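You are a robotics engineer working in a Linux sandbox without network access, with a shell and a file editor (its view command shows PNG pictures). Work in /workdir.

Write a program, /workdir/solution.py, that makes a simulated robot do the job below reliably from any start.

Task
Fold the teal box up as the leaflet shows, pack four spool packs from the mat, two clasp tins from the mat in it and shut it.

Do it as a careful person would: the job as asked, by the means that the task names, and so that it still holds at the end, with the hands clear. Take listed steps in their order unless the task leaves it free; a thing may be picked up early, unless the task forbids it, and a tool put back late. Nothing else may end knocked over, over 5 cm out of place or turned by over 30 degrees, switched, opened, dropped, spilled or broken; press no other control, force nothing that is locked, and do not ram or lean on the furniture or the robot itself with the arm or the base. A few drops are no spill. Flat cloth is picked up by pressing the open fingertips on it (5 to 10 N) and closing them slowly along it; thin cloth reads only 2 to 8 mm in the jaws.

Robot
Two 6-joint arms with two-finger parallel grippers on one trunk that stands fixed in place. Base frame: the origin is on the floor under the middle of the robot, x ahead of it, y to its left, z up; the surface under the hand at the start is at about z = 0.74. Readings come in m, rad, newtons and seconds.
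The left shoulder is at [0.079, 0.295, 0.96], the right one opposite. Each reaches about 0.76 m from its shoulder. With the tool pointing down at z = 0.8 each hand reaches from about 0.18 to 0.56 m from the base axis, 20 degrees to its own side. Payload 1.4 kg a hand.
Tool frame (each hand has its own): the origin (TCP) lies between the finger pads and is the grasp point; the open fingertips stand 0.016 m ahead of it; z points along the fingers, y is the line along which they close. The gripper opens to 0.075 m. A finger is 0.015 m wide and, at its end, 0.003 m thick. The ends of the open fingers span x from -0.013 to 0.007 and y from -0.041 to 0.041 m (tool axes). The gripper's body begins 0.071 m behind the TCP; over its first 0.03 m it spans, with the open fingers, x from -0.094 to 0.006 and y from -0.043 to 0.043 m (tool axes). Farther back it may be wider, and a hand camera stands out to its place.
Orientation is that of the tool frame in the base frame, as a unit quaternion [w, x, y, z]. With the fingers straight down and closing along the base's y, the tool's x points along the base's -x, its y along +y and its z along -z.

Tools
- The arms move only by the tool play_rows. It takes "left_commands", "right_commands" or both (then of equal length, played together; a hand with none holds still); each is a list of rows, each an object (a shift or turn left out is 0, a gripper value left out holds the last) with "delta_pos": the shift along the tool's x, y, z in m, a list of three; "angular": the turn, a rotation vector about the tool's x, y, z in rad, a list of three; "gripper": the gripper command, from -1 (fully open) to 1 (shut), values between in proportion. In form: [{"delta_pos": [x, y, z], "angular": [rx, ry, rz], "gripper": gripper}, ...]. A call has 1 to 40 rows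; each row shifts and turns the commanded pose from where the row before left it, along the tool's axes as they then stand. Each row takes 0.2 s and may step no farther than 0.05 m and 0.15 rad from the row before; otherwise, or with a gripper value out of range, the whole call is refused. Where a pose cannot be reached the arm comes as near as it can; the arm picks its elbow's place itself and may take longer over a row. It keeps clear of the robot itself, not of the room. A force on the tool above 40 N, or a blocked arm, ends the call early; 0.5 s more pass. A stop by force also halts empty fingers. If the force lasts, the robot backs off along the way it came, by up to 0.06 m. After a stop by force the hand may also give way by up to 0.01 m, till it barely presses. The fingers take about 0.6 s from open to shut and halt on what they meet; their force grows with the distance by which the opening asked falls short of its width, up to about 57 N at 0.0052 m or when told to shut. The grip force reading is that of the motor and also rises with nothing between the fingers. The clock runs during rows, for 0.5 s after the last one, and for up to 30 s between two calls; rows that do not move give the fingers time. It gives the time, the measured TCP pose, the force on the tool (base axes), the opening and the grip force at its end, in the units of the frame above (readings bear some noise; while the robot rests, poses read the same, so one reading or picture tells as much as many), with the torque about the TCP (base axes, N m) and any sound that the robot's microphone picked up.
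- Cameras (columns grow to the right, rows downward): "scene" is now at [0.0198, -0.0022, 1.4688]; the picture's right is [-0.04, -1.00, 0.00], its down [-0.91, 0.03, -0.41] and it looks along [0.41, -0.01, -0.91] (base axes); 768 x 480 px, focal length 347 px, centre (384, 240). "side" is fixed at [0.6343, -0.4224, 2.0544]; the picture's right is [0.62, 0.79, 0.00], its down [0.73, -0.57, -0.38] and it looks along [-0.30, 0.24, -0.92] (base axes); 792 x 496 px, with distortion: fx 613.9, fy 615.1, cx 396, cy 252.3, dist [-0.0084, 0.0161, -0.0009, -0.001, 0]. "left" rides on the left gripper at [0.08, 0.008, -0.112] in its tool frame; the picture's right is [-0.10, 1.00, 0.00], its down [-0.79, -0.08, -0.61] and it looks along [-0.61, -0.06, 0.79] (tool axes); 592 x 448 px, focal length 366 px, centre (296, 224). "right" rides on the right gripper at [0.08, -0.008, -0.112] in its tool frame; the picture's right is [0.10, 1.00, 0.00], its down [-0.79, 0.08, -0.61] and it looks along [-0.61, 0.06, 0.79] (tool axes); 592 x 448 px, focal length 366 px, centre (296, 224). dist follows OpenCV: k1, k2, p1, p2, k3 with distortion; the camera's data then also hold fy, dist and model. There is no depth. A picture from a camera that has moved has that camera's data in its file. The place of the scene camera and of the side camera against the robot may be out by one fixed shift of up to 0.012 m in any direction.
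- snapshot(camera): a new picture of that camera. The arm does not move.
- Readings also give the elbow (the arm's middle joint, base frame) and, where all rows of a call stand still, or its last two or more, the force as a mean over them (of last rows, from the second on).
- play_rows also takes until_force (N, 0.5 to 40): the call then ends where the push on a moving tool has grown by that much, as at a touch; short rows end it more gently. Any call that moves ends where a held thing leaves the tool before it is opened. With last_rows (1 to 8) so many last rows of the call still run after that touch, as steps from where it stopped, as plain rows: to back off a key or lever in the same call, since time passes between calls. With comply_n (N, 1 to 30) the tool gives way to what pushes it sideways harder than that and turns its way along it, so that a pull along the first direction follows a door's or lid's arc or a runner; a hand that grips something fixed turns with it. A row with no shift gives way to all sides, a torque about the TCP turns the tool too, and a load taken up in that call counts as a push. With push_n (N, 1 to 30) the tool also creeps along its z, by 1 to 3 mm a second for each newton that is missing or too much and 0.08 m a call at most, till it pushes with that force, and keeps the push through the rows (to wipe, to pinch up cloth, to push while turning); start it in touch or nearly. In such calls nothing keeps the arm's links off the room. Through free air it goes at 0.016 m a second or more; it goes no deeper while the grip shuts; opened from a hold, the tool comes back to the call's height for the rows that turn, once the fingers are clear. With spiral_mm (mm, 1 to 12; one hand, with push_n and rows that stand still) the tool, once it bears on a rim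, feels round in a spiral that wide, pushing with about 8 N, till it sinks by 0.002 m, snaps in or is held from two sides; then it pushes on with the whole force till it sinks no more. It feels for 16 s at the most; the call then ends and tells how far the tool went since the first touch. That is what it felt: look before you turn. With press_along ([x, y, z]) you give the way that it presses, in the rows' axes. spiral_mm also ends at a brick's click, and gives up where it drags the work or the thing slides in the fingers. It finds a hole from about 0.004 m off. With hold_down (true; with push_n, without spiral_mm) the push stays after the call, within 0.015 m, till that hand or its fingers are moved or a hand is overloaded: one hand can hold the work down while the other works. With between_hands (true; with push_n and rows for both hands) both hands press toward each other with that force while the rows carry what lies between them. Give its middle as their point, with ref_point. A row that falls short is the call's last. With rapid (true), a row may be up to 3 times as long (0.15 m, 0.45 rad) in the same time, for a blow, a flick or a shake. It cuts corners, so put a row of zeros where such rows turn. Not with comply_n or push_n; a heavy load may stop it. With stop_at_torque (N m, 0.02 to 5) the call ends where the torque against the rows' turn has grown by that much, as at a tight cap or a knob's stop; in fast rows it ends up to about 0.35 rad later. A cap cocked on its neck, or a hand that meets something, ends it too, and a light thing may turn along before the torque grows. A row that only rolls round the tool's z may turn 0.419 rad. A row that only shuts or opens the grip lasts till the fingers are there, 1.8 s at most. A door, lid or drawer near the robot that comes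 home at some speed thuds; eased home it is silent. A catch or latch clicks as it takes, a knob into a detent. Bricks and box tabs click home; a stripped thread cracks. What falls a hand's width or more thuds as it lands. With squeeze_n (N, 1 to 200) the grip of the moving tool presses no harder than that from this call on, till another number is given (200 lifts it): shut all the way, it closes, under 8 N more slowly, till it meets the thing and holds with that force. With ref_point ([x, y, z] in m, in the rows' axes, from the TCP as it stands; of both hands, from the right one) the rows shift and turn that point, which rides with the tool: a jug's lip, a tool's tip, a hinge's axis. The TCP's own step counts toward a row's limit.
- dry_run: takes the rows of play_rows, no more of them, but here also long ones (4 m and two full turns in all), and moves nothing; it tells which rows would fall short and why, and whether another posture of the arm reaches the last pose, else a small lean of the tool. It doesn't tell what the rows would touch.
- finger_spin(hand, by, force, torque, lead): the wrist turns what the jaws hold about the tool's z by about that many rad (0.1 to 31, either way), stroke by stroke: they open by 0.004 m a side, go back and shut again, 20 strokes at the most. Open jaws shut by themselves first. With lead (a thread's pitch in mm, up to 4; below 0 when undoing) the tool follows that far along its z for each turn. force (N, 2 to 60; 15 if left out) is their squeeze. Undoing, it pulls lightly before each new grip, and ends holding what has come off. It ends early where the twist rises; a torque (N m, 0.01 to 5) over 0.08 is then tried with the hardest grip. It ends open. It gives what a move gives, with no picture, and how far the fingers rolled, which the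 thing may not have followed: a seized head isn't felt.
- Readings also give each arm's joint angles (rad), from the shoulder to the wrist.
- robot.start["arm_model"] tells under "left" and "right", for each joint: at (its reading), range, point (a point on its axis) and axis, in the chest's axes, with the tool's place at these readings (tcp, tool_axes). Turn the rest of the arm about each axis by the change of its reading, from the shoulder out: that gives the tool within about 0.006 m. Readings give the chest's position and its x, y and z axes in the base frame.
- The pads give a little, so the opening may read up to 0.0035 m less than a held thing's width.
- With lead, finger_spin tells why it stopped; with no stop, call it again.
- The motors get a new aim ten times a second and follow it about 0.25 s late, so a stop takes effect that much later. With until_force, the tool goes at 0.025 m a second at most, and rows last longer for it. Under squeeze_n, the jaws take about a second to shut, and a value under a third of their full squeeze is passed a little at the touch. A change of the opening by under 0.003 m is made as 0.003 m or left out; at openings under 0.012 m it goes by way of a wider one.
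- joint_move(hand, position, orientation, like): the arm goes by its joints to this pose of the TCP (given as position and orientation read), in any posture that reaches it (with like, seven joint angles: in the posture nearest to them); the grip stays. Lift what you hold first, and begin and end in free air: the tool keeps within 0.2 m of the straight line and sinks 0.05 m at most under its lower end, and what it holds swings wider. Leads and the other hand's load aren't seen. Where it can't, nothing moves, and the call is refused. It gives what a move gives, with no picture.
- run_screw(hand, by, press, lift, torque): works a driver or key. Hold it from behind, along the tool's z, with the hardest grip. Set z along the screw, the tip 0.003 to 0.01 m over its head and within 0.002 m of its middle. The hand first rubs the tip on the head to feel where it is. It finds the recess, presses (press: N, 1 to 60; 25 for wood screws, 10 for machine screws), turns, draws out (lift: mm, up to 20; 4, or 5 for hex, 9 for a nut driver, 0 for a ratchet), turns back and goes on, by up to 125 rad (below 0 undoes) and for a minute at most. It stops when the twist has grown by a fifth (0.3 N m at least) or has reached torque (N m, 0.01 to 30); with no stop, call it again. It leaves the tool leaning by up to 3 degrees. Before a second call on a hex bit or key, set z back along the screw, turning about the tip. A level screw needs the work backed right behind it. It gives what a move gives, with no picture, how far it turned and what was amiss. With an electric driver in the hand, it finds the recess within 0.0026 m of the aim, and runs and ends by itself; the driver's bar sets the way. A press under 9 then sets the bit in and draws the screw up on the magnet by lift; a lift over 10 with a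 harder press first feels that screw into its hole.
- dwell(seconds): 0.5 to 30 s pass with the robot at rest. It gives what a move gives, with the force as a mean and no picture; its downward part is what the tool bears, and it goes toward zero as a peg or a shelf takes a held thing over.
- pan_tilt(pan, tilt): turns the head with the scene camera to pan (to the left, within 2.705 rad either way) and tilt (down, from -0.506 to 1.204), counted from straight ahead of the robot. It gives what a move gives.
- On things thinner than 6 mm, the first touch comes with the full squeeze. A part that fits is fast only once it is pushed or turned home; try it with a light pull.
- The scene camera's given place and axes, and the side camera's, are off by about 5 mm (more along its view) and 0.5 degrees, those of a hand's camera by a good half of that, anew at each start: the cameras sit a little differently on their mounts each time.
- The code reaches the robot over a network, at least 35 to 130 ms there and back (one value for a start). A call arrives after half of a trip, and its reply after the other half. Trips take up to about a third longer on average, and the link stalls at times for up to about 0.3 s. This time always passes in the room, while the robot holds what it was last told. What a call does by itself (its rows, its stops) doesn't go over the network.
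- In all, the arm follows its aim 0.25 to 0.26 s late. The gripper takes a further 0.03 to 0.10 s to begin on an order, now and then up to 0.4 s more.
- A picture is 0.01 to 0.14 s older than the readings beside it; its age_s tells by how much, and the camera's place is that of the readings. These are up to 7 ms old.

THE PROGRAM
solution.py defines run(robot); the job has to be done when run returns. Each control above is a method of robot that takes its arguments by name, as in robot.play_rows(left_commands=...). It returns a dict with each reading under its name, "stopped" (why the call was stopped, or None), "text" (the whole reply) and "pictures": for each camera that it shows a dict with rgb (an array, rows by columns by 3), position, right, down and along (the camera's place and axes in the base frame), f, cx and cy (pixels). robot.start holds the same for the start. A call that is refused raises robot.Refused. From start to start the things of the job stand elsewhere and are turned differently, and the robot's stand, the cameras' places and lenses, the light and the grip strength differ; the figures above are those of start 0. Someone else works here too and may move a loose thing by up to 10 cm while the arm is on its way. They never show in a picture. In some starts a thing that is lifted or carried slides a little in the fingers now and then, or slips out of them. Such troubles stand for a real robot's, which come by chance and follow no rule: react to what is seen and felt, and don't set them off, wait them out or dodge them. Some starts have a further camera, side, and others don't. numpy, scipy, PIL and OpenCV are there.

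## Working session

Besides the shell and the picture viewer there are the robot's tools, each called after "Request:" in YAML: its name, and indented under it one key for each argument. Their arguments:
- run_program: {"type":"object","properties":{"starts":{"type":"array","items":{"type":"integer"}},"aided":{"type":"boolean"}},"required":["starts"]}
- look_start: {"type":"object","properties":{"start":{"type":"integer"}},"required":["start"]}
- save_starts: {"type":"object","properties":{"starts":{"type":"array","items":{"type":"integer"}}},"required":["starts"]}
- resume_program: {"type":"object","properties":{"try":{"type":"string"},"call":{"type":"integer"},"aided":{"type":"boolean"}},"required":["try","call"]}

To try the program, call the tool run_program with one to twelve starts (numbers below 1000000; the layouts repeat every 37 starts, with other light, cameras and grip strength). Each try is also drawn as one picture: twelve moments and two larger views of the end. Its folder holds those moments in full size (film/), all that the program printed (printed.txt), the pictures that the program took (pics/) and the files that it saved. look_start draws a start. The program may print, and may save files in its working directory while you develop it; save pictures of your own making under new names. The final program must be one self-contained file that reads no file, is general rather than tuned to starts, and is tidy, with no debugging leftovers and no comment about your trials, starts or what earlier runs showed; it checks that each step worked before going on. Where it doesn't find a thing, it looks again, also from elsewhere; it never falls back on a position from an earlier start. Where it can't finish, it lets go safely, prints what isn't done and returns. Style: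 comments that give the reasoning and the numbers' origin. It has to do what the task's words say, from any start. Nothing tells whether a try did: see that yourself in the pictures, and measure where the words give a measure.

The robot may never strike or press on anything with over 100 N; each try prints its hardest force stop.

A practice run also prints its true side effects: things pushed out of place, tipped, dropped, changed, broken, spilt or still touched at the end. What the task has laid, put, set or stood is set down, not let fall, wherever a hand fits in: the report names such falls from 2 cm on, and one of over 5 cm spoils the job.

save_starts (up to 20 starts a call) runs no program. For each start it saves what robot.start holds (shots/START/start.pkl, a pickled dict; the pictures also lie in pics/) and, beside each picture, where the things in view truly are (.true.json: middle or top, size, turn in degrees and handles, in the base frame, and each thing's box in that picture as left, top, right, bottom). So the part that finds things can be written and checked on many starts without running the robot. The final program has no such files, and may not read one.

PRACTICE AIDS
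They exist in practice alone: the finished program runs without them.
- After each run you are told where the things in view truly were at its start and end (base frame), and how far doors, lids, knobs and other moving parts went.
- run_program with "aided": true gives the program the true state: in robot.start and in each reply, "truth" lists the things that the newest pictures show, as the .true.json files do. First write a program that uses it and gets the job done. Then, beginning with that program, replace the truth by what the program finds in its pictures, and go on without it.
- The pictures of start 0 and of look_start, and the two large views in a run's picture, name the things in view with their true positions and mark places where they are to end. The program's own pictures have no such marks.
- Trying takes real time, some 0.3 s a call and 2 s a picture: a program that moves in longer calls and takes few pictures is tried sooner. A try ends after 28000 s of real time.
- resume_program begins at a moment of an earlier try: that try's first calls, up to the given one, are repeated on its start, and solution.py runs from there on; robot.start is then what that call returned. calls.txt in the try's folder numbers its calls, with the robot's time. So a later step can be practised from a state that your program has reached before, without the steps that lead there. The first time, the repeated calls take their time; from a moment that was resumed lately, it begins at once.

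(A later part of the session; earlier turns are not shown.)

```bash
cd /workdir; sed -n 1,270p src/p7*.py
```

```text
# -------------------------------------------------------------------- strokes

PAD = 0.003  # the fingertips stand this much farther apart than the opening reads
OPEN = WIDE + PAD
AXLE = np.array([0, BOARD / 2])
SINK = -0.004  # aiming this far into what is touched covers the error of the hand's height
GENTLY = 0.004  # m a row at touch-down; faster, the knock reads near the 40 N stop
# A crease yields at about 0.2 N m, a fresh one at half as much again. Held for 5 s, it then
# rests at 0.59 of the angle it was bent to: a right angle takes 152 degrees.
HOLD = 25  # rows


class Crease:
    """A hinge line on the table and how a hand stands to it, with its jaws closing across the line.

    Points and forces in the plane across it are (outward, up). A tilt lifts the outer finger.
    """

    def __init__(self, place, outward, length, way):
        self.origin, self.outward, self.length = np.r_[place, 0], np.r_[outward, 0], length
        self.axis, self.flip = cross(self.outward, UP), way.flip
        self.R = upright(self.axis * way.flip, way.lean)

    def space(self, vector):
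        return self.outward * vector[0] + UP * vector[1]

    def jaws(self, inner, outer, on_inner=(0, 0), on_outer=(0, 0), shut=None):
        """Both fingertips and the force that each is to give; shut: a span to ask for instead of theirs."""
        across, a, b = np.subtract(outer, inner), self.space(on_inner), self.space(on_outer)
        gap = max(0, (np.hypot(*across) if shut is None else shut) - PAD)
        return Aim(self.origin + self.space(inner + across / 2), turn(self.axis, bearing(across)) @ self.R, gap,
                   wrench(a + b, cross(self.space(across / 2), b - a)))

    def finger(self, outer, tilt, force=(0, 0), span=PAD):
        """Only the outer fingertip works."""
        return self.jaws(outer - span * ray(tilt), outer, on_outer=force)

    def pinch(self, depth, tilt, span, height=SINK, press=0, pull=0, share=1, shut=None):
        """The inner fingertip presses on the card, depth inside the hinge."""
        inner, force = np.array([-depth, BOARD + height + 0.002 * max(0, ray(tilt)[1])]), np.array([-pull, -press])
        return self.jaws(inner, inner + span * ray(tilt), force * (1 + share) / 2, force * (1 - share) / 2, shut)

    def astride(self, tilt, radius, span=PAD, press=0):
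        """The panel lies between the fingers and along them, their tips at a radius from the hinge."""
        along, half = ray(90 + tilt), ray(tilt) * span / 2
        middle, force = AXLE + radius * along, -press * (along + (0, 1)) / 4
        return self.jaws(middle - half, middle + half, force, force)

    def tips(self, hand):
        """Where the inner and the outer fingertip are."""
        p, R, gap, _ = hand.pose()
        half = -self.flip * R[:, 1] * (gap + PAD) / 2
        return [np.array([(tip - self.origin) @ self.outward, tip[2]]) for tip in (p - half, p + half)]

    def measure(self, hand):
        """Depth, tilt and span, as pinch takes them."""
        inner, outer = self.tips(hand)
        return -inner[0], bearing(outer - inner), np.hypot(*(outer - inner))


def land(hand, crease, depth, span, press, over=0):
    """Set the inner fingertip on the card and the outer one on the table; gives depth and tilt."""
    tilt = -np.degrees(BOARD / span)
    hand.come(crease.pinch(depth, tilt, span, 0.035 + over))
    hand.go([crease.pinch(depth, tilt, span, 0.008)], speed=0.01)
    depth -= crease.measure(hand)[0] - depth  # friction leaves the tips some mm off; now that can be read
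    hand.go([crease.pinch(depth, tilt, span), crease.pinch(depth, tilt, span, press=press, share=0.3)], speed=GENTLY)
    return crease.measure(hand)[0], tilt


def let_go(hand, crease, press):
    depth, tilt, span = crease.measure(hand)
    depth = max(depth, 0)
    hand.relax()
    hand.go([crease.pinch(depth, tilt * 0.8, min(OPEN, span + 0.025), press=press / 3),
             crease.pinch(depth + 0.004, tilt / 2, OPEN, 0.004), crease.pinch(depth + 0.008, 0, OPEN, 0.012),
             crease.pinch(depth + 0.008, 0, OPEN, 0.06)], closing=0.012, turning=0.14, squeeze_n=200)


def prise(hand, crease, span, press, squeeze, pull, shut_by, top):
    """Lift a flat panel by friction on its cut edge, while the inner fingertip keeps the card down."""
    depth, tilt = land(hand, crease, span - crease.length - 0.0065, span, press)
    shut = depth + crease.length - shut_by
    hand.go([crease.pinch(depth, tilt, span, press=press, pull=pull, share=0.3, shut=shut)] * 3,
            closing=0.005, squeeze_n=squeeze)
    depth, _, span = crease.measure(hand)
    hand.go([crease.pinch(depth, t, span, press=press, pull=pull, shut=shut) for t in np.arange(tilt + 1, top, 1.3)],
            closing=1, squeeze_n=squeeze)


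def crack(hand, crease):
    """Take a fresh crease over its peak; the long pinch bears more before the edge slips."""
    prise(hand, crease, min(OPEN, crease.length + 0.03), press=19, squeeze=14, pull=4, shut_by=0.012, top=15)
    let_go(hand, crease, 19)


def lift(hand, crease, angle, top=42):
    """With the inner fingertip in the crease itself, the panel turns with the hand like a gripped bar."""
    rise = crease.length * ray(angle)
    _, tilt = land(hand, crease, 0.008, crease.length + 0.016, 6, rise[1])
    span = rise[0] - 0.002
    grip = {'press': 14, 'pull': 3, 'shut': span - 0.002}
    hand.go([crease.pinch(0, tilt, span + 0.003, press=6, pull=1, share=0.6)]
            + [crease.pinch(-0.002, tilt, span, **grip)] * 3, closing=0.0045, squeeze_n=12)
    depth, _, span = crease.measure(hand)
    aims = [crease.pinch(depth, t, span, **grip) for t in np.linspace(tilt, top, 16)[1:]]
    hand.go(aims + aims[-1:] * 8, closing=1, squeeze_n=12)
    let_go(hand, crease, 14)


def overbend(hand, crease, radius, top):
    """Holding the upright panel by its faces, lay it over inward and come back."""
    aims = [crease.astride(t, radius, press=5) for t in np.linspace(0, top, 14)]
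    hand.go(aims + aims[-1:] * HOLD, turning=0.11)
    hand.go([crease.astride(top / 2, radius, press=2), crease.astride(0, radius + 0.002),
             crease.astride(0, radius + 0.004, 0.043), crease.astride(0, crease.length + 0.025, 0.043)],
            speed=0.02, turning=0.12, closing=0.012)


def erect(hand, crease, angle, top):
    """Shut the jaws round a slanting panel while rising: its edge rides up the outer finger."""
    out, up = crease.length * ray(angle)
    overlap, span = min(0.026, up - 0.001), out + 0.02
    height = up - 0.001 - overlap
    hand.come(crease.pinch(0.008, -2, span, 0.03 + up))
    hand.go([crease.pinch(0.008, -2, span, height + 0.008)], speed=0.01)
    depth = 0.016 - crease.measure(hand)[0]
    hand.go([crease.pinch(depth, -2, span, height - 0.001, press=0 if height > 0 else 3)], speed=0.003)
    aims = []
    for now in np.r_[np.arange(span - 0.004, 0.004, -0.0035), PAD]:
        edge = crease.length * ray(max(angle, bearing((now - PAD, overlap))))
        outer = min(edge[0] + BOARD / 2, (out + now) / 2 + 0.002)
        aims.append(crease.pinch(now - outer, -2, now, edge[1] - overlap - 0.007, press=4, share=0))
    hand.go(aims, closing=1, squeeze_n=200)
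    overbend(hand, crease, crease.length - overlap - 0.003, top)


def take_upright(hand, crease, radius, squeeze=200):
    hand.come(crease.astride(0, crease.length + 0.025, 0.048))
    hand.go([crease.astride(0, radius, 0.048), crease.astride(0, radius)], closing=0.012, squeeze_n=squeeze)


def outer_panel(name, state, tries):
    """The next step for a side wall, a wing or the flap."""
    angle, panel = state[name], PANELS[name]
    line = panel.hinge[:2], panel.outward[:2], {'wall': WALL, 'wing': WING, 'flap': FLAP}[name.split()[-1]]
    # The flap only has to lead into the box; it gets its last bend as the lid shuts.
    top = 22 if name == 'flap' else 61 + (2 * tries if angle > 60 else 0)

    def stroke(hand):
        crease = Crease(*line, hand.way)
        if angle < 4 and tries % 2 == 0:
            crack(hand, crease)
        elif angle < 17:  # any flatter, and the jaws of erect jam on the edge
            lift(hand, crease, max(angle, 5))
        elif angle < 60:
            erect(hand, crease, angle, top)
        else:
            take_upright(hand, crease, crease.length / 2)
            overbend(hand, crease, crease.length / 2, top)

    ways = [Way(lean / 300, flip, lean) for flip in (1, -1) for lean in (0, 15, 30)]
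    return Step(name, stroke, [ways], EITHER_HAND, {name: angle + 12 if angle < 17 else 0.59 * (90 + top)})


def pin_ways(spots, state):
    """Shut fingers that press on one of these spots, from any side that the box leaves free."""
    card, ways = cKDTree(box_points(state)), []
    for spot, heading, lean in product(spots, range(0, 360, 60), (12, 30)):
        aim = Aim(np.array(spot), upright(np.r_[ray(heading), 0], lean), 0)
        centres, radii = hand_in_space(aim)
        if (card.query(centres)[0] - radii)[centres[:, 2] > spot[2] + 0.015].min() > 0.006:
            ways.append(Way(lean / 600, spot=aim))
    return ways


def pin(hand, aim, press):
    hand.come(raised(aim, 0.08))
    hand.go([raised(aim, 0.008)], speed=0.012)
    hand.go([raised(aim, SINK), raised(aim, SINK)._replace(push=wrench(-UP * press))], speed=GENTLY)


def unpin(hand):
    aim = hand.aim._replace(push=NO_PUSH)
    hand.go([aim, raised(aim, 0.08)], speed=0.02)


def fold_ear(name, state, tries):
    """Grip the ear by its faces and roll the wrist, while the other hand keeps the blank from turning."""
    end, which, _ = name.split()
    s, t = ENDS[end], 1 if which == 'front' else -1
    corner, wall, angle = np.array([s * SIDE_HINGE, t * EAR_HINGE, BOARD / 2]), state[end + ' wall'], state[name]
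    top = 153 + (4 * tries if angle > 60 else 0)

    def stroke(hand, helper):
        flip, lean = hand.way.flip, hand.way.lean

        def on_ear(wall, angle, gap=0, height=0, torque=0):
            tilt = turn(Y * -s, wall)
            up, inward = tilt @ X * s, tilt @ UP
            along = Y * t * ray(angle)[0] + inward * ray(angle)[1]
            # The fingers widen toward the tool's -x; that side has to stay clear of the wall.
            p = corner + up * (0.029 + height) + along * (0.05 if flip > 0 else 0.043)
            R = np.array([along * flip, cross(-up, along * flip), -up]).T @ turn(Y, -lean)
            return Aim(p, R, gap, wrench((0, 0, 0), cross(Y * t, inward) * torque))

        hand.come(on_ear(wall, angle, 0.04, 0.045))
        pin(helper, helper.way.spot, 11)
        hand.go([on_ear(wall, angle, 0.04)] + [on_ear(wall, angle)] * 2, closing=0.012, squeeze_n=200)
        aims = [on_ear(87, a, torque=0.25) for a in np.arange(top, angle, -6)[::-1]]
        hand.go(aims + aims[-1:] * HOLD, turning=0.12)
        hand.go([on_ear(87, a) for a in np.linspace(top, 90, 8)] + [on_ear(87, 90, 0.025), on_ear(87, 90, 0.025, 0.045)],
                turning=0.14, closing=0.012)
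        unpin(helper)

    grips = [Way(0.02 * (flip < 0) + lean / 400, flip, lean) for flip in (1, -1) for lean in (0, 10, 20)]
    spots = [(x, y, BOARD) for x in (-0.055, 0.055) for y in (0.175, 0.12, -0.19, -0.27)
             if np.hypot(x - corner[0], y - corner[1]) > 0.095]
    return Step(name, stroke, [grips, pin_ways(spots, state)], EITHER_WAY_ROUND, {name: 0.59 * top})


# The front is a chain of three panels. Its strokes are made from outside by a hand that leans
# far out (LOW), so that its finger gets under the card and the edge slides along it.
LOW = -50
FRONT = TOP_HINGE - FRONT_HINGE
FRONT_WAYS = [Way(0, -1, 20), Way(0.1, -1, 8), Way(0.1, -1, 30)]
RIGHT_AND_LEFT, LEFT_AND_RIGHT = [('right', 'left')], [('left', 'right')]


def crease_wall_top(state):
    """A fresh crease of the wall top would not yield later. One hand prises up the inner wall with
    its fingertip just behind that crease; the other gets under the edge and takes it further."""
    length = INNER_END - TOP_HINGE

    def stroke(hand, helper):
        own = Crease((-0.02, TOP_HINGE), (0, 1), length, hand.way)
        beside = Crease((0.052, TOP_HINGE), (0, 1), length, helper.way)

        def free(tip):
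            return beside.finger(np.array(tip), LOW, span=0.025)

        def under(angle, share):
            tip = AXLE + length * ray(angle) + BOARD / 2 * ray(angle - 90) - 0.013 * ray(max(angle, 90 + LOW))
            return beside.finger(tip, LOW, share * 4.7 * ray(angle + 90), 0.025)

        helper.come(free((0.11, 0.07)))
        prise(hand, own, OPEN, press=17, squeeze=12, pull=3, shut_by=0.01, top=17)
        helper.go([free((0.075, 0.02)), free((0.066, 0.006))])
        helper.go([free((0.052, 0.006)), under(20, 0), under(24, 0.7)], speed=0.008)
        depth, _, span = own.measure(hand)
        helper.go([under(30, 1)], partner=own.pinch(depth + 0.003, 17, span + 0.007, press=17, pull=1),
                  speed=0.008, closing=1, squeeze_n=200)
        helper.go([under(angle, 1.1) for angle in np.linspace(33, 56, 7)] + [under(56, 1.1)] * 15)
        helper.go([under(45, 0.5), under(25, 0), free((0.075, 0.012)), free((0.11, 0.09))])
        depth = own.measure(hand)[0]
        hand.go([own.pinch(depth, 0, OPEN, 0.002), own.pinch(depth, 0, OPEN, 0.07)])

    return Step('wall top', stroke, [FRONT_WAYS, [Way(0, -1, 0), Way(0.1, -1, 15)]], RIGHT_AND_LEFT,
                {'front wall': state['front wall'], 'wall top': 28, 'inner wall': 0})


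BRACE_WAYS = [Way(0, -1, 24), Way(0.05, -1, 33), Way(0.1, -1, 12)]


def brace(hand):
    """One fingertip pins the base, the other keeps the near wall from being pushed open."""
    crease = Crease((-SIDE_HINGE, -0.035), (-1, 0), WALL, hand.way)
    hand.come(crease.pinch(0.051, 0, OPEN, 0.085))
```

```bash
cd /workdir; sed -n 271,520p src/p7*.py; cat src/p8*.py
```

```text
    hand.go([crease.pinch(0.051, 0, OPEN, 0.008)], speed=0.012)
    hand.go([crease.pinch(0.051, 3, OPEN), crease.pinch(0.051, 3, OPEN, press=16)], speed=GENTLY)
    depth = crease.measure(hand)[0]
    hand.go([crease.pinch(depth, 3, depth + PAD, press=16)])
    return crease


def unbrace(hand, crease):
    depth = crease.measure(hand)[0]
    clear = crease.pinch(depth, 0, OPEN, 0.004)
    back = -clear.R[:, 2] * (1, 1, 0)
    hand.go([crease.pinch(depth, 0, OPEN, -0.002), clear, clear._replace(p=clear.p + UP * 0.07 + back * 0.03),
             clear._replace(p=clear.p + UP * 0.09 + back * 0.12)], closing=0.012)


def fold_front_over(state):
    """One finger sweeps the whole front up against the ears, and the wall top on over them."""
    start, length = state['front wall'], INNER_END - TOP_HINGE
    bent = state['wall top'] + state['inner wall']

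    def tip(wall, top):
        return (AXLE + FRONT * ray(wall) + length * ray(wall + top) + 0.004 * ray(wall + top - 90)
                - 0.0137 * ray(max(wall + top, 90 + LOW)))

    def stroke(hand, helper):
        crease = Crease((-0.02, FRONT_HINGE), (0, 1), FRONT, hand.way)
        braced = brace(helper)
        first = np.array([tip(start, bent)[0], max(0.006, tip(start, bent)[1] - 0.01)])
        hand.come(crease.finger(first + (0.06, 0.08), LOW, span=0.025))
        hand.go([crease.finger(first + shift, LOW, span=0.025) for shift in ((0.04, 0.01), (0.025, 0), (0, 0))])
        stages = [(15, bent + 18, 4), (40, bent + 20, 3.5), (65, bent + 20, 3.5), (88, bent + 20, 3.5),
                  (90, max(60, bent + 20), 5), (90, 80, 6), (90, 97, 6), (90, 108, 6.5)]
        last, trim = (start, bent), np.zeros(2)
        for *angles, force in (stage for stage in stages if stage[0] > start):
            hand.go([crease.finger(tip(wall, top), LOW, force * ray(wall + top + 90) + trim, 0.025 if wall < 30 else PAD)
                     for wall, top in np.linspace(last, angles, 4)[1:]], closing=0.01)
            # The creases' forces are only roughly known; what is missing shows as a lag of the finger.
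            last, trim = angles, np.clip(trim + 120 * (tip(*angles) - crease.tips(hand)[1]), -2, 2)
        hand.go([crease.finger(tip(*last), LOW, 6.5 * ray(sum(last) + 90) + trim)] * 15)
        hand.go([crease.finger(tip(88, 70), LOW, 3 * ray(250)), crease.finger(tip(70, 60), LOW, 2 * ray(220)),
                 crease.finger(tip(50, 52), LOW), crease.finger(tip(50, 52) + (0.04, 0.03), LOW)])
        unbrace(helper, braced)

    return Step('front wall', stroke, [FRONT_WAYS, BRACE_WAYS], LEFT_AND_RIGHT,
                {'front wall': 52, 'wall top': 56, 'inner wall': 5})


def squeeze_home(hand, crease):
    """The tabs scrape over the base into their slots: squeeze at the very bottom till both click."""
    before = hand.clicks()
    for inner, tilt, push in (((-0.03, 0.018), -10, (5, -3)), ((-0.031, 0.01), -4, (4, -3))):
        outer = inner + ray(tilt) * (BOARD / 2 - inner[0]) / ray(tilt)[0]
        hand.go([crease.jaws(inner, outer, push, (-4, 0))], speed=0.006, closing=0.007)
    out = crease.tips(hand)[1][0]
    for spans in [(0.024, 0.019, 0.015, 0.012, 0.009, PAD, PAD)] + [(0.009, 0.012, 0.015, 0.009, PAD)] * 3:
        for span in spans if hand.clicks() < before + 2 or spans[0] > 0.02 else ():
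            aim = crease.jaws((out - max(span, 0.01), 0.009), (out, 0.009), shut=span)._replace(push=wrench(-UP * 3))
            hand.go([aim] * 3, squeeze_n=200)
    # Wide open, lest an inner wall that did not catch hooks on the finger.
    aim = aim._replace(gap=0.065, push=NO_PUSH)
    hand.go([aim, raised(aim, 0.09)])


def tuck_front(state):
    """The outer finger stands the front wall up, the inner one folds the inner wall down over the ears."""
    start = min(state['front wall'], 66)

    def tip(wall):
        return AXLE + FRONT * ray(wall) + BOARD / 2 * ray(wall - 90) - 0.012 * ray(max(wall, 90 + LOW))

    def stroke(hand, helper):
        crease = Crease((0, FRONT_HINGE), (0, 1), FRONT, hand.way)
        braced = brace(helper)
        first = np.maximum(tip(start) - (0, 0.008), 0.006)
        hand.come(crease.finger(first + (0.05, 0.08), LOW, span=OPEN))
        hand.go([crease.finger(first + shift, LOW, span=OPEN) for shift in ((0.04, 0.03), (0.025, 0), (0, 0))])
        trim = np.zeros(2)
        for walls in (np.linspace(start, 70, 4), np.linspace(70, 86, 4)):
            hand.go([crease.finger(tip(wall), LOW, 4.4 * ray(wall + 90) + trim, OPEN) for wall in walls[1:]])
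            trim = np.clip(trim + 150 * (tip(walls[-1]) - crease.tips(hand)[1]), -3, 3)
        lift_by = trim[1]
        # slope: of the inner wall, below level. Past 90 the front wall would lever the ears inward.
        for slope, wall, force in ((-30, 87, 0), (-15, 87, 1), (0, 88, 3), (15, 89, 6), (30, 90, 7), (45, 90, 7)):
            ridge = AXLE + FRONT * ray(wall) - (INNER_HINGE - TOP_HINGE) * ray(min(slope, 5))
            inner = ridge - np.interp(slope, (0, 56), (0.03, 0.034)) * ray(slope) + BOARD / 2 * ray(90 + slope)
            across, normal = ray(np.interp(slope, (-25, 0, 30, 60), (LOW, -36, -24, -12))), ray(wall - 90)
            outer = inner + across * ((AXLE - inner) @ normal + BOARD / 2) / (across @ normal)
            on_inner = force * ray(slope - 90)
            # The outer finger gives what is then missing of the front crease's 0.2 N m.
            on_outer = max(0, (0.2 - inner[0] * on_inner[1] + inner[1] * on_inner[0]) / max(0.03, outer[1]))
            on_outer = -on_outer * normal * np.interp(slope, (0, 55), (1, 0.7)) + (0, lift_by)
            hand.go([crease.jaws(inner, outer, on_inner, on_outer)], closing=0.007)
            lift_by = np.clip(lift_by + 150 * (outer - crease.tips(hand)[1])[1], -6, 3)
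        unbrace(helper, braced)
        squeeze_home(hand, crease)

    return Step('inner wall', stroke, [FRONT_WAYS, BRACE_WAYS], LEFT_AND_RIGHT,
                {'front wall': 90, 'wall top': 84, 'inner wall': 96})


def seat_front(state):
    """For an inner wall that is down but has not caught."""
    def stroke(hand):
        crease = Crease((0, FRONT_HINGE), (0, 1), FRONT, hand.way)
        hand.come(crease.jaws((-0.048, 0.085), (0.015, 0.085)))
        hand.go([crease.jaws((-0.048, 0.02), (0.015, 0.018))], speed=0.01)
        squeeze_home(hand, crease)

    ways = [Way(lean / 300, flip, lean) for flip in (1, -1) for lean in (10, 20)]
    return Step('tabs', stroke, [ways], EITHER_HAND, {'front wall': 90, 'wall top': 84, 'inner wall': 96})


def lid_end(wall, lid):
    """Where the lid ends, seen from the back wall's hinge."""
    return AXLE + (-FRONT_HINGE - LID_HINGE) * ray(wall) + LID * ray(wall + lid)


def raise_back_wall(state):
    """Lift the lid by its flap while the other hand pins the base: the back wall's crease bears the most."""
    def stroke(hand, helper):
        crease = Crease((-0.02, -FRONT_HINGE), (0, -1), FLAP, hand.way)

        def holding(wall, tilt, radius=0.022, span=PAD, share=1):
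            middle, half = lid_end(wall, wall / 10) + radius * ray(90 + tilt), ray(tilt) * span / 2
            return crease.jaws(middle - half, middle + half, *[share * 0.7 * ray(wall + 90)] * 2)

        start, tilt = state['back wall'], np.clip(state['flap'] - 90, -12, 10)
        hand.come(holding(start, tilt, 0.07, 0.05, 0))
        pin(helper, helper.way.spot, 11)
        hand.go([holding(start, tilt, span=0.05, share=0), holding(start, 0, share=0)], closing=0.012, squeeze_n=200)
        aims = [holding(wall, np.interp(wall, (35, 88), (10, 38))) for wall in np.linspace(start, 88, 23)]
        hand.go(aims + aims[-1:] * 15)
        hand.go([holding(75, 45), holding(62, 30, share=0.3), holding(52, 25, share=0),
                 holding(52, 25, span=0.043, share=0), holding(52, 25, 0.075, 0.043, 0)], closing=0.012)
        unpin(helper)

    spots = [(x, y, BOARD) for x in (-0.04, 0.04) for y in (0, 0.025)]
    grips = [Way(0, 1, 22), Way(0.05, 1, 10), Way(0.05, 1, 32)]
    return Step('back wall', stroke, [grips, pin_ways(spots, state)], RIGHT_AND_LEFT,
                {'back wall': 35, 'lid': 0, 'flap': state['flap']})


def slide(state, target):
    """Take the box to a pose by an upright side wall; a flat blank is dragged, and cannot be turned."""
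    here, there = frame_of(state), Frame(*target)
    walls = [s for end, s in ENDS.items() if state[end + ' wall'] > 60]

    def moved(aim, share):
        between = Frame(*(pose_of(state) + (target - pose_of(state)) * share))
        return here.inward(between.outward(aim))

    def carry(hand):
        s, y = hand.way.spot
        crease = Crease((s * SIDE_HINGE, y), (s, 0), WALL, hand.way)
        hand.come(crease.astride(0, 0.075, 0.04))
        hand.go([crease.astride(0, 0.032, 0.04), crease.astride(0, 0.032)], closing=0.01, squeeze_n=25)
        hand.go([moved(crease.astride(0, 0.032), share) for share in np.linspace(0.2, 1, 5)], speed=0.012, turning=0.05)
        hand.go([moved(crease.astride(0, radius, 0.034), 1) for radius in (0.032, 0.08)], closing=0.01, squeeze_n=200)

    def drag(hand):
        # The fingertips hold on card a little better than card holds on the table, and need that much push.
        aim, course = raised(hand.way.spot, SINK), here.R.T @ (there.origin - here.origin)
        push = wrench(12 * (0.5 * course / max(np.linalg.norm(course), 0.001) - UP))
        pin(hand, hand.way.spot, 12)
        hand.go([moved(aim, share)._replace(push=push) for share in (0, 0.5, 1, 1)], speed=0.008)
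        unpin(hand)

    leaves = dict(zip(('x', 'y', 'yaw'), target))
    if walls:
        ways = [Way(lean / 300 + abs(y), flip, lean, (s, y)) for s in walls for y in (0, -0.035, 0.035)
                for flip in (1, -1) for lean in (0, 22)]
        return Step('carry', carry, [ways], EITHER_HAND, leaves)
    spots = [(x, -0.06, BOARD) for x in (-0.04, 0.04)]
    return Step('drag', drag, [pin_ways(spots, state)], EITHER_HAND, leaves)


def shut_lid(state, packed):
    """One finger sweeps the lid over from behind and then backs the box. The other hand keeps the box
    from sliding till the lid leans over it, then leads the flap inside and presses the lid down."""
    start = state['back wall'] + state['lid']
    rest = min(packed, key=lambda item: (item.kind is not PACK, abs(item.y) > 0.03, item.x))

    def stroke(hand, helper):
        back = Crease((-0.01, -FRONT_HINGE), (0, -1), LID, hand.way)
        front = Crease((0, FRONT_HINGE), (0, 1), LID, helper.way)

        def behind(angle, force, off=0):
            """angle: of the lid, from where it lay flat. The back wall yields first, up to its stop."""
            wall, slope = min(90, angle - max(0, angle - 50) * 0.2), np.interp(angle, (35, 90, 150), (65, 68, 58))
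            along, short = max(angle, slope), np.interp(angle, (100, 155), (0.022, 0.06))
            tip = lid_end(wall, angle - wall) - short * ray(along) + (0.005 + off) * ray(along - 90)
            return back.finger(tip, slope - 90, force * ray(angle + 90))

        def backing(out, up, force=0):
            return back.finger(np.array([out, up]), -15, (-force, 0))

        def on_lid(slope, short, off=0):
            """slope: of the lid, above level."""
            return (-2 * FRONT_HINGE, WALL + 0.002) + (LID - short) * ray(slope) + (0.002 + off) * ray(slope + 90)

        def on_flap(slope, flap, radius, force, press=1, off=0):
            outer = on_lid(slope, 0, -0.002) + radius * ray(slope - flap) + (0.002 + off) * ray(slope - flap + 90)
            return front.jaws(on_lid(slope, 0.016, off), outer, press * ray(slope - 90), force * ray(slope - flap - 90))

        def pressing(slope, force):
            return front.jaws(on_lid(slope, 0.016), on_lid(slope, 0.016) + 0.05 * ray(-13), (0, -force))

        trim = np.zeros(3)

        def lead(aim, backed=None, gain=0.5):
            helper.go([aim._replace(p=aim.p + trim)], partner=None if backed is None else backing(0.006, 0.035, backed),
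                      speed=0.007, closing=0.006)
            trim[:] = np.clip(trim + gain * (aim.p - helper.pose().p), -0.012, 0.012)

        if start < 115:
            top = Crease((rest.x, rest.y + 0.008), (0, 1), LID, helper.way)
            pin(helper, top.finger(np.array([0, rest.foot + rest.kind.height]), -40), 9)
        hand.come(behind(start + 8, 0, 0.09))
        hand.go([behind(start, 0, 0.03), behind(start, 0)])
        hand.go([behind(angle, 1.5 if angle < 100 else 2.5) for angle in np.arange(130, start - 6, -5)[::-1]]
                or [hand.aim])
        if start < 115:
            aim = helper.aim._replace(push=NO_PUSH)
            helper.go([aim._replace(p=aim.p + shift) for shift in ((0, 0, 0), (0, 0.045, 0.035), (0, 0.15, 0.06))],
                      speed=0.02)
        hand.go([behind(angle, 2.5) for angle in (134, 138, 143)])
        near = on_flap(32, 68, 0.028, 0, 0, 0.012)
        helper.come(near._replace(p=near.p + (0, 0.03, 0.03)))
        lead(near)
        lead(on_flap(31, 70, 0.028, 0, 0.7))
        hand.go([Aim(hand.aim.p + (0, -0.02, 0.025), hand.aim.R), backing(0.03, 0.09), backing(0.02, 0.035),
                 backing(0.007, 0.035)])
        # The flap's edge clears the inner wall only from 98 degrees on; past 115 it would stay bent too far.
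        for slope, flap, radius, force in ((29, 85, 0.028, 1.5), (26, 100, 0.028, 3), (22, 108, 0.028, 4),
                                           (18, 108, 0.028, 4), (14, 106, 0.025, 4), (11, 102, 0.02, 3)):
            lead(on_flap(slope, flap, radius, force), 0.7 * force)
        lead(pressing(10, 1.5), 2)
        for slope, force in ((6, 2), (2, 3), (0, 5), (0, 8)):
            lead(pressing(slope, force), 3, 0.3)
        helper.go([helper.aim] * HOLD)
        aim = helper.aim._replace(push=NO_PUSH)
        helper.go([aim, raised(aim, 0.04)], speed=0.004)
        hand.go([backing(0.03, 0.035), backing(0.04, 0.12)], speed=0.008)

    sweeps = [Way(0, 1, 22), Way(0.05, 1, 10), Way(0.05, 1, 32)]
    return Step('lid', stroke, [sweeps, [Way(0, -1, 13), Way(0.05, -1, 3), Way(0.05, -1, 25)]], RIGHT_AND_LEFT,
                {'back wall': 89, 'lid': 92, 'flap': 87})


# -------------------------------------------------------------------- packing

# Three rows on the base, from the back. The fingers fit beside each place, the wings and the flap pass
# outside them. The rows are close, so a pack is lowered a little ahead of its place and shoved back.
PLACES = [Item(kind, x, y, 0, BOARD) for kind, y in ((PACK, -0.057), (PACK, -0.01), (TIN, 0.042)) for x in (0.04, -0.04)]
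SHOVE = {PACK.name: 0.008, TIN.name: 0}
OVER_ITEMS, OVER_WALLS = 0.046, 0.069  # heights of a carried item's foot: 0.012 over what it passes
LEANS = (0, 8, 16, 24, 32, 40, 47)

# heading: where the hand's camera points. The lean is the same all the way, so the item stays level.
Stance = namedtuple('Stance', 'margin item heading')
Transfer = namedtuple('Transfer', 'score side lean start end')


def grip_on(item, heading, lean, gap, height=0):
    R = upright(np.r_[ray(heading), 0], lean)
    return Aim(np.array([item.x, item.y, TABLE + item.foot + 0.007 + height]) + R[:, 2] * (0.007, 0.007, 0), R, gap)


def ahead_of(bench, item):
    """Where an item that is to lie here gets lowered."""
    if item.foot != BOARD:
        return item
    x, y = ray(bench.box['yaw'] + 90) * SHOVE[item.kind.name]
    return item._replace(x=item.x + x, y=item.y + y)


def carry_aims(bench, lean, start, end):
    """As low as may be, so that an item that slips does not fall far."""
    swing, goal, aims = (end.heading - start.heading + 180) % 360 - 180, ahead_of(bench, end.item), []
    for k in np.linspace(0, 1, 9):
        x, y = np.add(np.multiply(start.item[1:3], 1 - k), np.multiply(goal[1:3], k))
        height = OVER_WALLS if bench.from_base(np.array([x, y, TABLE])) < 0.08 else OVER_ITEMS
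        aims.append(grip_on(goal._replace(x=x, y=y, foot=0), start.heading + swing * k, lean, 0, height))
    return aims


class Packer:
    """Finds out, for the table as it is now, how an item can get into the box."""

    def __init__(self, bench):
        self.bench = bench
        self.card = cKDTree(frame_of(bench.box).place(box_points(bench.box)))
        self.stowed = list(map(bench.on_table, bench.packed))

    def margin(self, side, aims, held):
        reach = joint_slack(self.bench.arms[side].rough(*map(np.array, list(zip(*aims))[:2]))).min() / 0.12
        if reach <= 0:
            return reach
        centres, radii = (np.concatenate(part) for part in zip(*map(hand_in_space, aims)))
        # The fingers are meant to come close to the base and to the table; the rest of the hand is not.
        high = centres[:, 2] > TABLE + 0.022
        room = np.min([self.bench.room(centres, held), np.where(high, self.card.query(centres)[0], 1),
                       np.where(radii > 0.012, centres[:, 2] - TABLE - MAT, 1)]
                      + [from_item(item, centres) for item in self.stowed], axis=0)
        return min(reach, ((room - radii).min() + 0.002) / 0.008)

    def stances(self, side, lean, item, held):
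        """The two best ways for a hand to stand to an item, or to the place where it is to lie."""
        free = item.kind is TIN and (item is held or item.foot != BOARD)
        gap, found = min(WIDE, item.kind.width + (0.02 if item is held else 0.008)), []
        for heading in item.yaw + (np.arange(0, 360, 20) if free else np.array([90, -90])):
            aims = [grip_on(item, heading, lean, gap, height) for height in (0, 0.075)]
            found.append(Stance(self.margin(side, aims, held), item, heading))
        return sorted((stance for stance in found if stance.margin > 0), key=lambda stance: -stance.margin)[:2]

    def transfer(self, item, goals, held=None):
        """The best way to take an item to one of these places, or None."""
        options = [Transfer(worth(min(start.margin, end.margin)) - lean / 200, side, lean, start, end)
                   for side, lean in product(SIDES, LEANS) for start in self.stances(side, lean, item, held or item)
                   for goal in goals for end in self.stances(side, lean, goal, held or item)]
        for option in sorted(options, key=lambda option: -option.score):
            aims = [aim._replace(gap=item.kind.width) for aim in carry_aims(self.bench, *option[2:])]
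            if self.margin(option.side, aims, held or item) > 0.1:
                return option
        return None

    def places_for(self, item):
        """The free places in the hindmost row that is not full, if that row is for its kind."""
        free = [place for place in PLACES
                if all(np.hypot(place.x - other.x, place.y - other.y) > 0.03 for other in self.bench.packed)]
        own = [place for place in free if place.kind is item.kind]
        return [self.bench.on_table(place) for place in own if place.y == own[0].y]

    def stopover(self, item):
        """A transfer to a free spot from which one of the hands can take the item on into the box."""
        bench = self.bench
        spots = np.array([(x, y, TABLE) for x, y in product(np.arange(0.28, 0.6, 0.02), np.arange(-0.2, 0.26, 0.02))])
        low = spots + UP * 0.01
        clear = np.min([bench.room(low, item) - 0.055, self.card.query(low)[0] - 0.07, bench.from_base(spots) - 0.07,
                        spots[:, 0] - bench.edge - 0.04, abs(bench.from_mat(spots)) - 0.025], axis=0) > 0
        for x, y, _ in sorted(spots[clear], key=lambda spot: np.hypot(spot[0] - 0.25, spot[1]))[:24:3]:
            for yaw in (90, 60, 120)[:1 if item.kind is TIN else 3]:
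                there = item._replace(x=x, y=y, yaw=yaw, foot=bench.foot_at(x, y))
                first = self.transfer(item, [there])
                if first and self.transfer(there, self.places_for(item), item):
                    return first
        return None

    def next_transfer(self):
        """Packs before tins, as they lie behind them; the easiest first."""
        for kind, _ in ORDER:
            items = sorted((item for item in self.bench.items if item.kind is kind), key=lambda item: item.x)
            direct = [option for item in items for option in [self.transfer(item, self.places_for(item))] if option]
            best = max(direct, key=lambda option: option.score, default=None)
            if best and best.score > 0.2:
                return best
            for item in items:
                option = self.stopover(item)
                if option:
                    return option
            if best:
                return best
        return None


def move_item(bench, transfer):
    _, side, lean, start, end = transfer
    arm, kind = bench.arms[side], start.item.kind

    def go(aims, **options):
        bench.rig.go({side: aims}, **options)

    def lower(item, heading, gap, **options):
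        """Gives the item shifted by what the hand was found to be off, just above the others."""
        go([grip_on(item, heading, lean, gap, 0.036)], speed=0.01, **options)
        miss = 0.7 * (arm.pose().p - arm.goal.p)
        item = item._replace(x=item.x - miss[0], y=item.y - miss[1], foot=item.foot - miss[2])
        go([grip_on(item, heading, lean, gap, height) for height in (0.03, 0)], speed=0.006, **options)
        return item

    def check_grip():
        if abs(arm.opening - kind.width + 0.001) > 0.006:
            raise Setback(f'the {kind.name} is not squarely in the jaws')

    def set_down(stance):
        ahead = ahead_of(bench, stance.item)
        item = lower(ahead, stance.heading, 0, carrying=True)
        item = item._replace(x=item.x + stance.item.x - ahead.x, y=item.y + stance.item.y - ahead.y)
        go([grip_on(item, stance.heading, lean, 0)], speed=0.004, carrying=True)
        arm.gap = arm.opening
        aim = grip_on(item, stance.heading, lean, min(WIDE, arm.opening + 0.009))
        go([aim] * 3 + [raised(aim, 0.075)], speed=0.012, squeeze_n=200)

    over = grip_on(start.item, start.heading, lean, WIDE, 0.04)
    bench.travel(side, arm.solve(over._replace(p=over.p - over.R[:, 2] * 0.04)), WIDE)
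    bench.rig.sync(side)
    seen, contrast = pinpoint(bench.hand_view(arm, bench.picture(side), arm.links()), start.item, 0.016)
    if contrast < kind.least:
        raise Setback(f'the {kind.name} is no longer where it was')
    start = start._replace(item=seen, heading=start.heading + (seen.yaw - start.item.yaw) * (kind is PACK))
    go([grip_on(lower(seen, start.heading, min(WIDE, kind.width + 0.02)), start.heading, lean, 0)] * 4,
       closing=1, squeeze_n=20)
    check_grip()
    try:
        go(carry_aims(bench, lean, start, end), speed=0.018, carrying=True)
        check_grip()
        set_down(end)
    except Setback:
        if arm.opening > 0.02 and arm.gap == 0:  # still held: put it back rather than let it fall
            p, R = arm.pose()[:2]
            here = Stance(0, seen._replace(x=p[0], y=p[1]), bearing(R[:, 0]))
            go(carry_aims(bench, lean, here, start), speed=0.012, carrying=True)
            set_down(start)
        raise
```

```bash
cd /workdir; cat dev/w.py dev/sim.py dev/lib.py
```

```text
# ---- development wrapper (never part of the final program)
import pickle,sys,time,glob,traceback,builtins
np.set_printoptions(precision=3,suppress=True,linewidth=250)
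RESUME=None; STOP=None; FIRST=None
LOGF=open('log.txt','a'); G={'n':0,'stage':0,'last':{},'t0':time.time(),'steps':[],'off':None}
def log(*a): builtins.print(*a,file=LOGF,flush=True)
def print(*a): log('PRINT',*a); builtins.print(G['n'],*[str(x)[:110] for x in a])
AB={'far wall':'fW','near wall':'nW','far front ear':'ffe','near front ear':'nfe','far back ear':'fbe','near back ear':'nbe','front wall':'FW','wall top':'wt','inner wall':'iw','back wall':'BW','lid':'lid','flap':'fl','far wing':'fg','near wing':'ng'}
def truth():
    T={t['name'][9:]:t for t in G['last'].get('truth',[]) if t['name'].startswith('teal box')}; s={}
    for k,t in T.items():
        if k=='': s.update(x=t['centre'][0],y=t['centre'][1],yaw=t['yaw']%360-180,tilt=t.get('tilt',0))
        elif 'now' in t: s[k.replace('left side','far wall').replace('right side','near wall').replace('left','far').replace('right','near').replace('lid w','w').replace('lid f','f')]=t['now']
    return s
def show(s):
    if not s: return ''
    return ('[%.0f %.0f %.0f%s] '%(s['x']*1e3,s['y']*1e3,s['yaw'],' T%d'%s['tilt'] if s.get('tilt') else '') if 'x' in s else '')+' '.join('%s=%.0f'%(a,s[k]) for k,a in AB.items() if abs(s.get(k,0))>1.5)
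class Spy:
    def __init__(s,r): s.r=r; s.start=r.start; s.Refused=r.Refused; G['last']=r.start
    def __getattr__(s,k):
        def f(**kw):
            G['n']+=1
            try: r=getattr(s.r,k)(**kw)
            except s.Refused as e: log(G['n'],'REFUSED',k,str(e)[:200]); raise
            G['last']={**G['last'],**r}
            if r.get('stopped') or r.get('heard'): log(G['n'],'   !',r.get('stopped'),r.get('heard'))
            return r
        return f
def wrap(cls,name):
    def deco(g):
        f=getattr(cls,name); setattr(cls,name,lambda *a,**k:g(f,*a,**k))
    return deco
@wrap(Rig,'play')
def _(f,rig,steps,**o):
    fr=sys._getframe(2); names=[]
    while fr and len(names)<2:
        if fr.f_code.co_name not in('<lambda>','_','go','swing','lead'): names.append('%s:%d'%(fr.f_code.co_name,fr.f_lineno))
        fr=fr.f_back
    try: f(rig,steps,**o)
    finally:
        b=G['bench']; out=[]; R=frame_of(b.box).R if b.box else np.eye(3)
        for side in steps:
            a=rig.arms[side]; p=a.pose().p; t=frame_of(b.box).local(p) if b.box else p
            out.append('%s(%s) e(%s) g%.1f/%.0f F(%s)'%(side[0].upper(),*(' '.join('%.0f'%x for x in v) for v in(t*1e3,(p-a.goal.p)@R*1e3)),a.opening*1e3,a.grip,' '.join('%.0f'%x for x in np.array(G['last'][side+'_wrist_force'])@R)))
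        log(G['n'],'%.0fs'%G['last'].get('clock',0),'<'.join(names),*out,show(truth()) if not names[0].startswith('travel') else '')
def save(b):
    d={k:v for k,v in b.__dict__.items() if k not in('robot','rig','arms','items','packed','mat')}
    flat=lambda it:it and (it.kind.name,)+tuple(it[1:])
    arms={s:{k:(tuple(v) if isinstance(v,Aim) else v) for k,v in a.__dict__.items()} for s,a in b.arms.items()}
    pickle.dump((d,arms,b.rig.heard,[list(map(flat,l)) for l in(b.items,b.packed,[b.mat])],G['stage'],G['off']),open('state%d.pkl'%G['n'],'wb'))
def restore(b,file):
    d,arms,b.rig.heard,lists,G['stage'],G['off']=pickle.load(open(file,'rb')); b.__dict__.update(d); K={k.name:k for k in(PACK,TIN,DARK_MAT)}
    b.items,b.packed,(b.mat,)=[[it and Item(K[it[0]],*it[1:]) for it in l] for l in lists]
    for s,a in b.arms.items(): a.__dict__.update(arms[s]); a.goal=Aim(*a.goal)
@wrap(Bench,'look')
def _(f,b,expected=None):
    t0=time.time(); v=f(b,expected); T=truth(); d={}
    if 'x' in T:
        if G['off'] is None: G['off']={k:b.box[k]-T[k] for k in('x','y','yaw')}
        d={k:b.box[k]-T[k]-G['off'].get(k,0) for k in T if k in b.box}
    log(G['n'],'LOOK',show(b.box),'| err',show(d),'| items',len(b.items),len(b.packed),'ov %.2f'%v.overlap(b.box)[0],'%.0fs/%.0fs'%(time.time()-t0,time.time()-G['t0']))
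    if b.packed or G['stage']==7:
        log('   est',[(i.kind.name[0],round(i.x*1e3),round(i.y*1e3),round(i.yaw)) for i in b.items])
        if 'x' in T: log('   true',[(t['name'][0],*(round(float(x)*1e3) for x in frame_of(T).local(np.array([*t['centre'][:2],t['foot_top_z'][0]]))),round((t['yaw']-T['yaw']+90)%180-90),t.get('tilt')) for t in G['last']['truth'] if t['name'] in('spool pack','clasp tin')])
    pickle.dump((b.box,T,G['off']),open('look%d.pkl'%G['n'],'wb')); save(b); return v
@wrap(Bench,'calibrate')
def _(f,b,arm):
    r=f(b,arm); log('CAL',arm.side,r,np.degrees(arm.errors[:6]).round(1),(arm.errors[6:9]*1e3).round(1)); return r
def perform(b,step,choice,wary,f=perform):
    log('STEP',step.name,'m=%.2f s=%.2f'%(choice.margin,choice.score),'/'.join('%s%+d,%d'%(c[0],w.flip,w.lean) for c,w in zip(choice.cast,choice.ways)),show(step.leaves))
    r=f(b,step,choice,wary); G['steps'].append(AB.get(step.name,step.name[0])+('%.0f'%b.box[step.name] if step.name in b.box else '')); return r
def move_item(b,t,f=move_item):
    log('ITEM',t.start.item.kind.name,t.side,t.lean,'s=%.2f'%t.score,np.array(t.start.item[1:]),t.start.heading,'->',np.array(t.end.item[1:]),t.end.heading); G['steps'].append('i'+t.side[0]); f(b,t)
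def run(robot):
    G['bench']=b=Bench(Spy(robot))
    if RESUME:
        key=(round(robot.start['clock'])); 
        for run_,n in RESUME:
            restore(b,glob.glob(f'/workdir/runs/{run_}*/state{n}.pkl')[0]); G['n']=n
    try:
        for G['stage'] in range(G['stage'] if FIRST is None else FIRST,len(STAGES) if STOP is None else STOP):
            log('STAGE',STAGES[G['stage']].__name__); STAGES[G['stage']](b)
        print('DONE')
    except (GiveUp,Setback,robot.Refused) as reason:
        b.back_off(); print(f'Not done: {reason}.')
    except Exception:
        log(traceback.format_exc()); builtins.print(traceback.format_exc()[-400:])
    log('STEPS',*G['steps']); builtins.print(*G['steps'],'|',show(b.box),'%.0fs'%(time.time()-G['t0']))
# planner check: ideal arms, a box that does what each step expects
import sys,os
os.environ['OMP_NUM_THREADS']=os.environ['OPENBLAS_NUM_THREADS']='1'
exec(open('/workdir/dev/lib.py').read()); exec(compile(open('/workdir/src/p9_main.py').read(),'p9_main.py','exec'))
cv2.setNumThreads(1)
class Fake:
    class Refused(Exception): pass
    def __init__(s,n): s.start=pickle.load(open(f'/workdir/shots/{n}/start.pkl','rb'))
S={}
def play(self,steps,carrying=False,**o):
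    n=max(map(len,steps.values())); S['rows']+=n; S['calls']+=(n+39)//40
    for k in range(n):
        for side,own in steps.items(): self.arms[side].row(*own[min(k,len(own)-1)])
        if k%3==0 or k==n-1:
            d=apart(*(arm_balls(s,a.q_sent) for s,a in self.arms.items())); S['arms']=min(S['arms'],d)
            S['slack']=min(S['slack'],*(joint_slack(self.arms[s].q_wanted) for s in steps))
    for side in steps:
        a=self.arms[side]; a.q=a.q_wanted.copy(); a.opening=a.gap
        if o.get('squeeze_n')==20 and a.gap==0: S['held']=S['kind'].width-0.001
        if S.get('held'):
            if a.gap==0: a.opening=S['held']
            else: S['held']=0
    if S['step'] in('inner wall','tabs'): self.heard+='click'
Rig.play=play; Rig.sync=lambda s,side:None; Arm.links=lambda s:s.q
Bench.box_shift=lambda s:0; Bench.picture=lambda s,c:None; Bench.hand_view=lambda s,*a:None
real_pin=pinpoint
def look(s,expected=None):
    before,s.box=s.box,{**s.box,**(expected or {})}; s.park([before])
Bench.look=look
def travel(s,side,q,gap=None,states=(),wanted=0.02,f=Bench.travel):
    swing=s.rig.swing
    def spy(routes,gap=None):
        arm=s.arms[side]; card=cKDTree(frame_of(s.box).place(box_points(s.box))); last=arm.q_wanted; m=1
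        for q in routes[side]:
            for b in np.linspace(last,q,12):
                c,r=hand_in_space(arm.tips_at(b)._replace(gap=max(arm.gap,gap or 0))); m=min(m,(np.minimum(s.room(c),card.query(c)[0])-r).min())
            last=q
        S['free']=min(S['free'],m); swing(routes,gap)
    s.rig.swing=spy; f(s,side,q,gap,states,wanted); s.rig.swing=swing
Bench.travel=travel
def fresh(name): S.update(step=name,arms=1,slack=1,free=1,t=time.process_time())
def report(text):
    bad=S['arms']<0.003 or S['slack']<0.0 or S['free']<0.004
    S['log'].append(f"{'!!' if bad else '  '} {text} arms {S['arms']*1e3:.0f} slack {S['slack']:.2f} free {S['free']*1e3:.0f} plan {S['t']-S['t0']:.1f}s run {time.process_time()-S['t']:.1f}s"); S['t0']=time.process_time()
real_perform=perform
def perform(bench,step,choice,wary):
    fresh(step.name); r=real_perform(bench,step,choice,wary); b=bench.box; S['n'][step.name in('carry','drag')]+=1
    if step.name not in('carry','drag'): S['worst']=min(S['worst'],(round(float(choice.margin),2),step.name))
    report(f"{step.name:14s} m={choice.margin:.2f} s={choice.score:.2f} {'/'.join(f'{c[0]}{w.flip:+d},{w.lean}' for c,w in zip(choice.cast,choice.ways))} box({b['x']*1e3:.0f} {b['y']*1e3:.0f} {b['yaw']:.0f})"); return r
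real_move=move_item
def move_item(bench,t):
    global pinpoint
    fresh('item'); S['kind']=t.start.item.kind; pinpoint=lambda v,item,w:(item,1)
    try: real_move(bench,t)
    finally: pinpoint=real_pin
    bench.items.remove(t.start.item); S['n'][2]+=t.end.item.foot!=BOARD
    if t.end.item.foot!=BOARD: bench.items.append(t.end.item)
    report(f"{t.start.item.kind.name} {t.side} lean {t.lean} s={t.score:.2f} m={t.start.margin:.2f}/{t.end.margin:.2f} ({t.start.item.x*1e3:.0f} {t.start.item.y*1e3:.0f})->({t.end.item.x*1e3:.0f} {t.end.item.y*1e3:.0f}){' relay' if t.end.item.foot!=BOARD else ''}")
def setup(n):
    S.update(rows=0,calls=0,log=[],n=[0,0,0],worst=(9,''),t0=time.process_time()); fresh('')
    b=Bench(Fake(n)); T=things(n); g=lambda k:[t for t in T if t['name']==k]; t=g('teal box')[0]
    for a in b.arms.values(): a.errors=USUAL_ERRORS.copy()
    b.box={**dict.fromkeys(HINGED,0),'x':t['centre'][0],'y':t['centre'][1],'yaw':t['yaw']%360-180}
    F=pickle.load(open('/workdir/dev/furniture.pkl','rb'))[n]; b.edge,b.leaflet=F[:2]
    m=true_mat(T); b.mat=Item(DARK_MAT,*m['centre'][:2],m['yaw'],0)
    b.items=[Item(k,*t['centre'][:2],t['yaw']%180,MAT) for k,_ in ORDER for t in g(k.name)]
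    b.rig.swing({side:[PARKED[side]] for side in SIDES}); return b
def go(n):
    b=setup(n); res='ok'; t0=time.process_time()
    try:
        for st in STAGES[2:]: st(b)
    except (GiveUp,Setback) as e: res='FAIL '+str(e)
    open(f'/tmp/w/sim{n}.txt','w').write('\n'.join(S['log'])+'\n')
    print(n,res,'edge %.3f'%b.edge,'steps,slides,relays',S['n'],'worst',S['worst'],'bad',sum(l[0]=='!' for l in S['log']),'rows',S['rows'],'cpu %.0f'%(time.process_time()-t0),flush=True)
if __name__=='__main__':
    for n in sys.argv[1:]: go(int(n))
import glob,json,pickle,time,sys,os
for f in sorted(glob.glob('/workdir/src/p[0-8]*.py')): exec(compile(open(f).read(),f,'exec'))
np.set_printoptions(precision=3,suppress=True,linewidth=200)
def load(f):
    c=json.load(open(f[:-4]+'.json')); c['rgb']=cv2.imread(f)[...,::-1].copy(); return c
def overlay(v,state,z=2):
    im=v.part(v.rgb)[...,::-1].copy(); d=v.draw(box_faces(state)); k=v.part(v.known)
    m=(d-v.part(v.teal))*k; e=np.dstack([128-m*127,128-abs(m)*127,128+m*127])*(0.5+0.5*k[...,None])
    return cv2.resize(np.hstack([im,e.astype(np.uint8)]),None,fx=z,fy=z,interpolation=cv2.INTER_NEAREST)
def montage(ims,cols,name='a'):
    h=max(i.shape[0] for i in ims); w=max(i.shape[1] for i in ims); ims=[np.pad(i,((0,h-i.shape[0]),(0,w-i.shape[1]),(0,0))) for i in ims]
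    while len(ims)%cols: ims.append(ims[0]*0)
    cv2.imwrite(f'/workdir/view/{name}.png',np.vstack([np.hstack(ims[i:i+cols]) for i in range(0,len(ims),cols)]))
fmt=lambda s:' '.join(f"{k}={v*1000:.1f}" if k in 'xy' else f"{''.join(w[:2] for w in k.split())}={v:.1f}" for k,v in s.items())
def things(n):
    th={}
    for f in glob.glob(f'/workdir/shots/{n}/pics/*.true.json'):
        for t in json.load(open(f))['things']: th[t['name'],tuple(t.get('centre',t.get('top',[])))]=t
    return list(th.values())
def true_mat(T):
    m=[t for t in T if t['name']=='mat']
    if m: return m[0]
    P=np.array([t['centre'][:2] for t in T if t['name'] in('spool pack','clasp tin')]); d=np.linalg.svd(P-P.mean(0))[2][0]
    return {'centre':list(P.mean(0)),'yaw':bearing(d)+90,'size':[0.176,0.27]}
```

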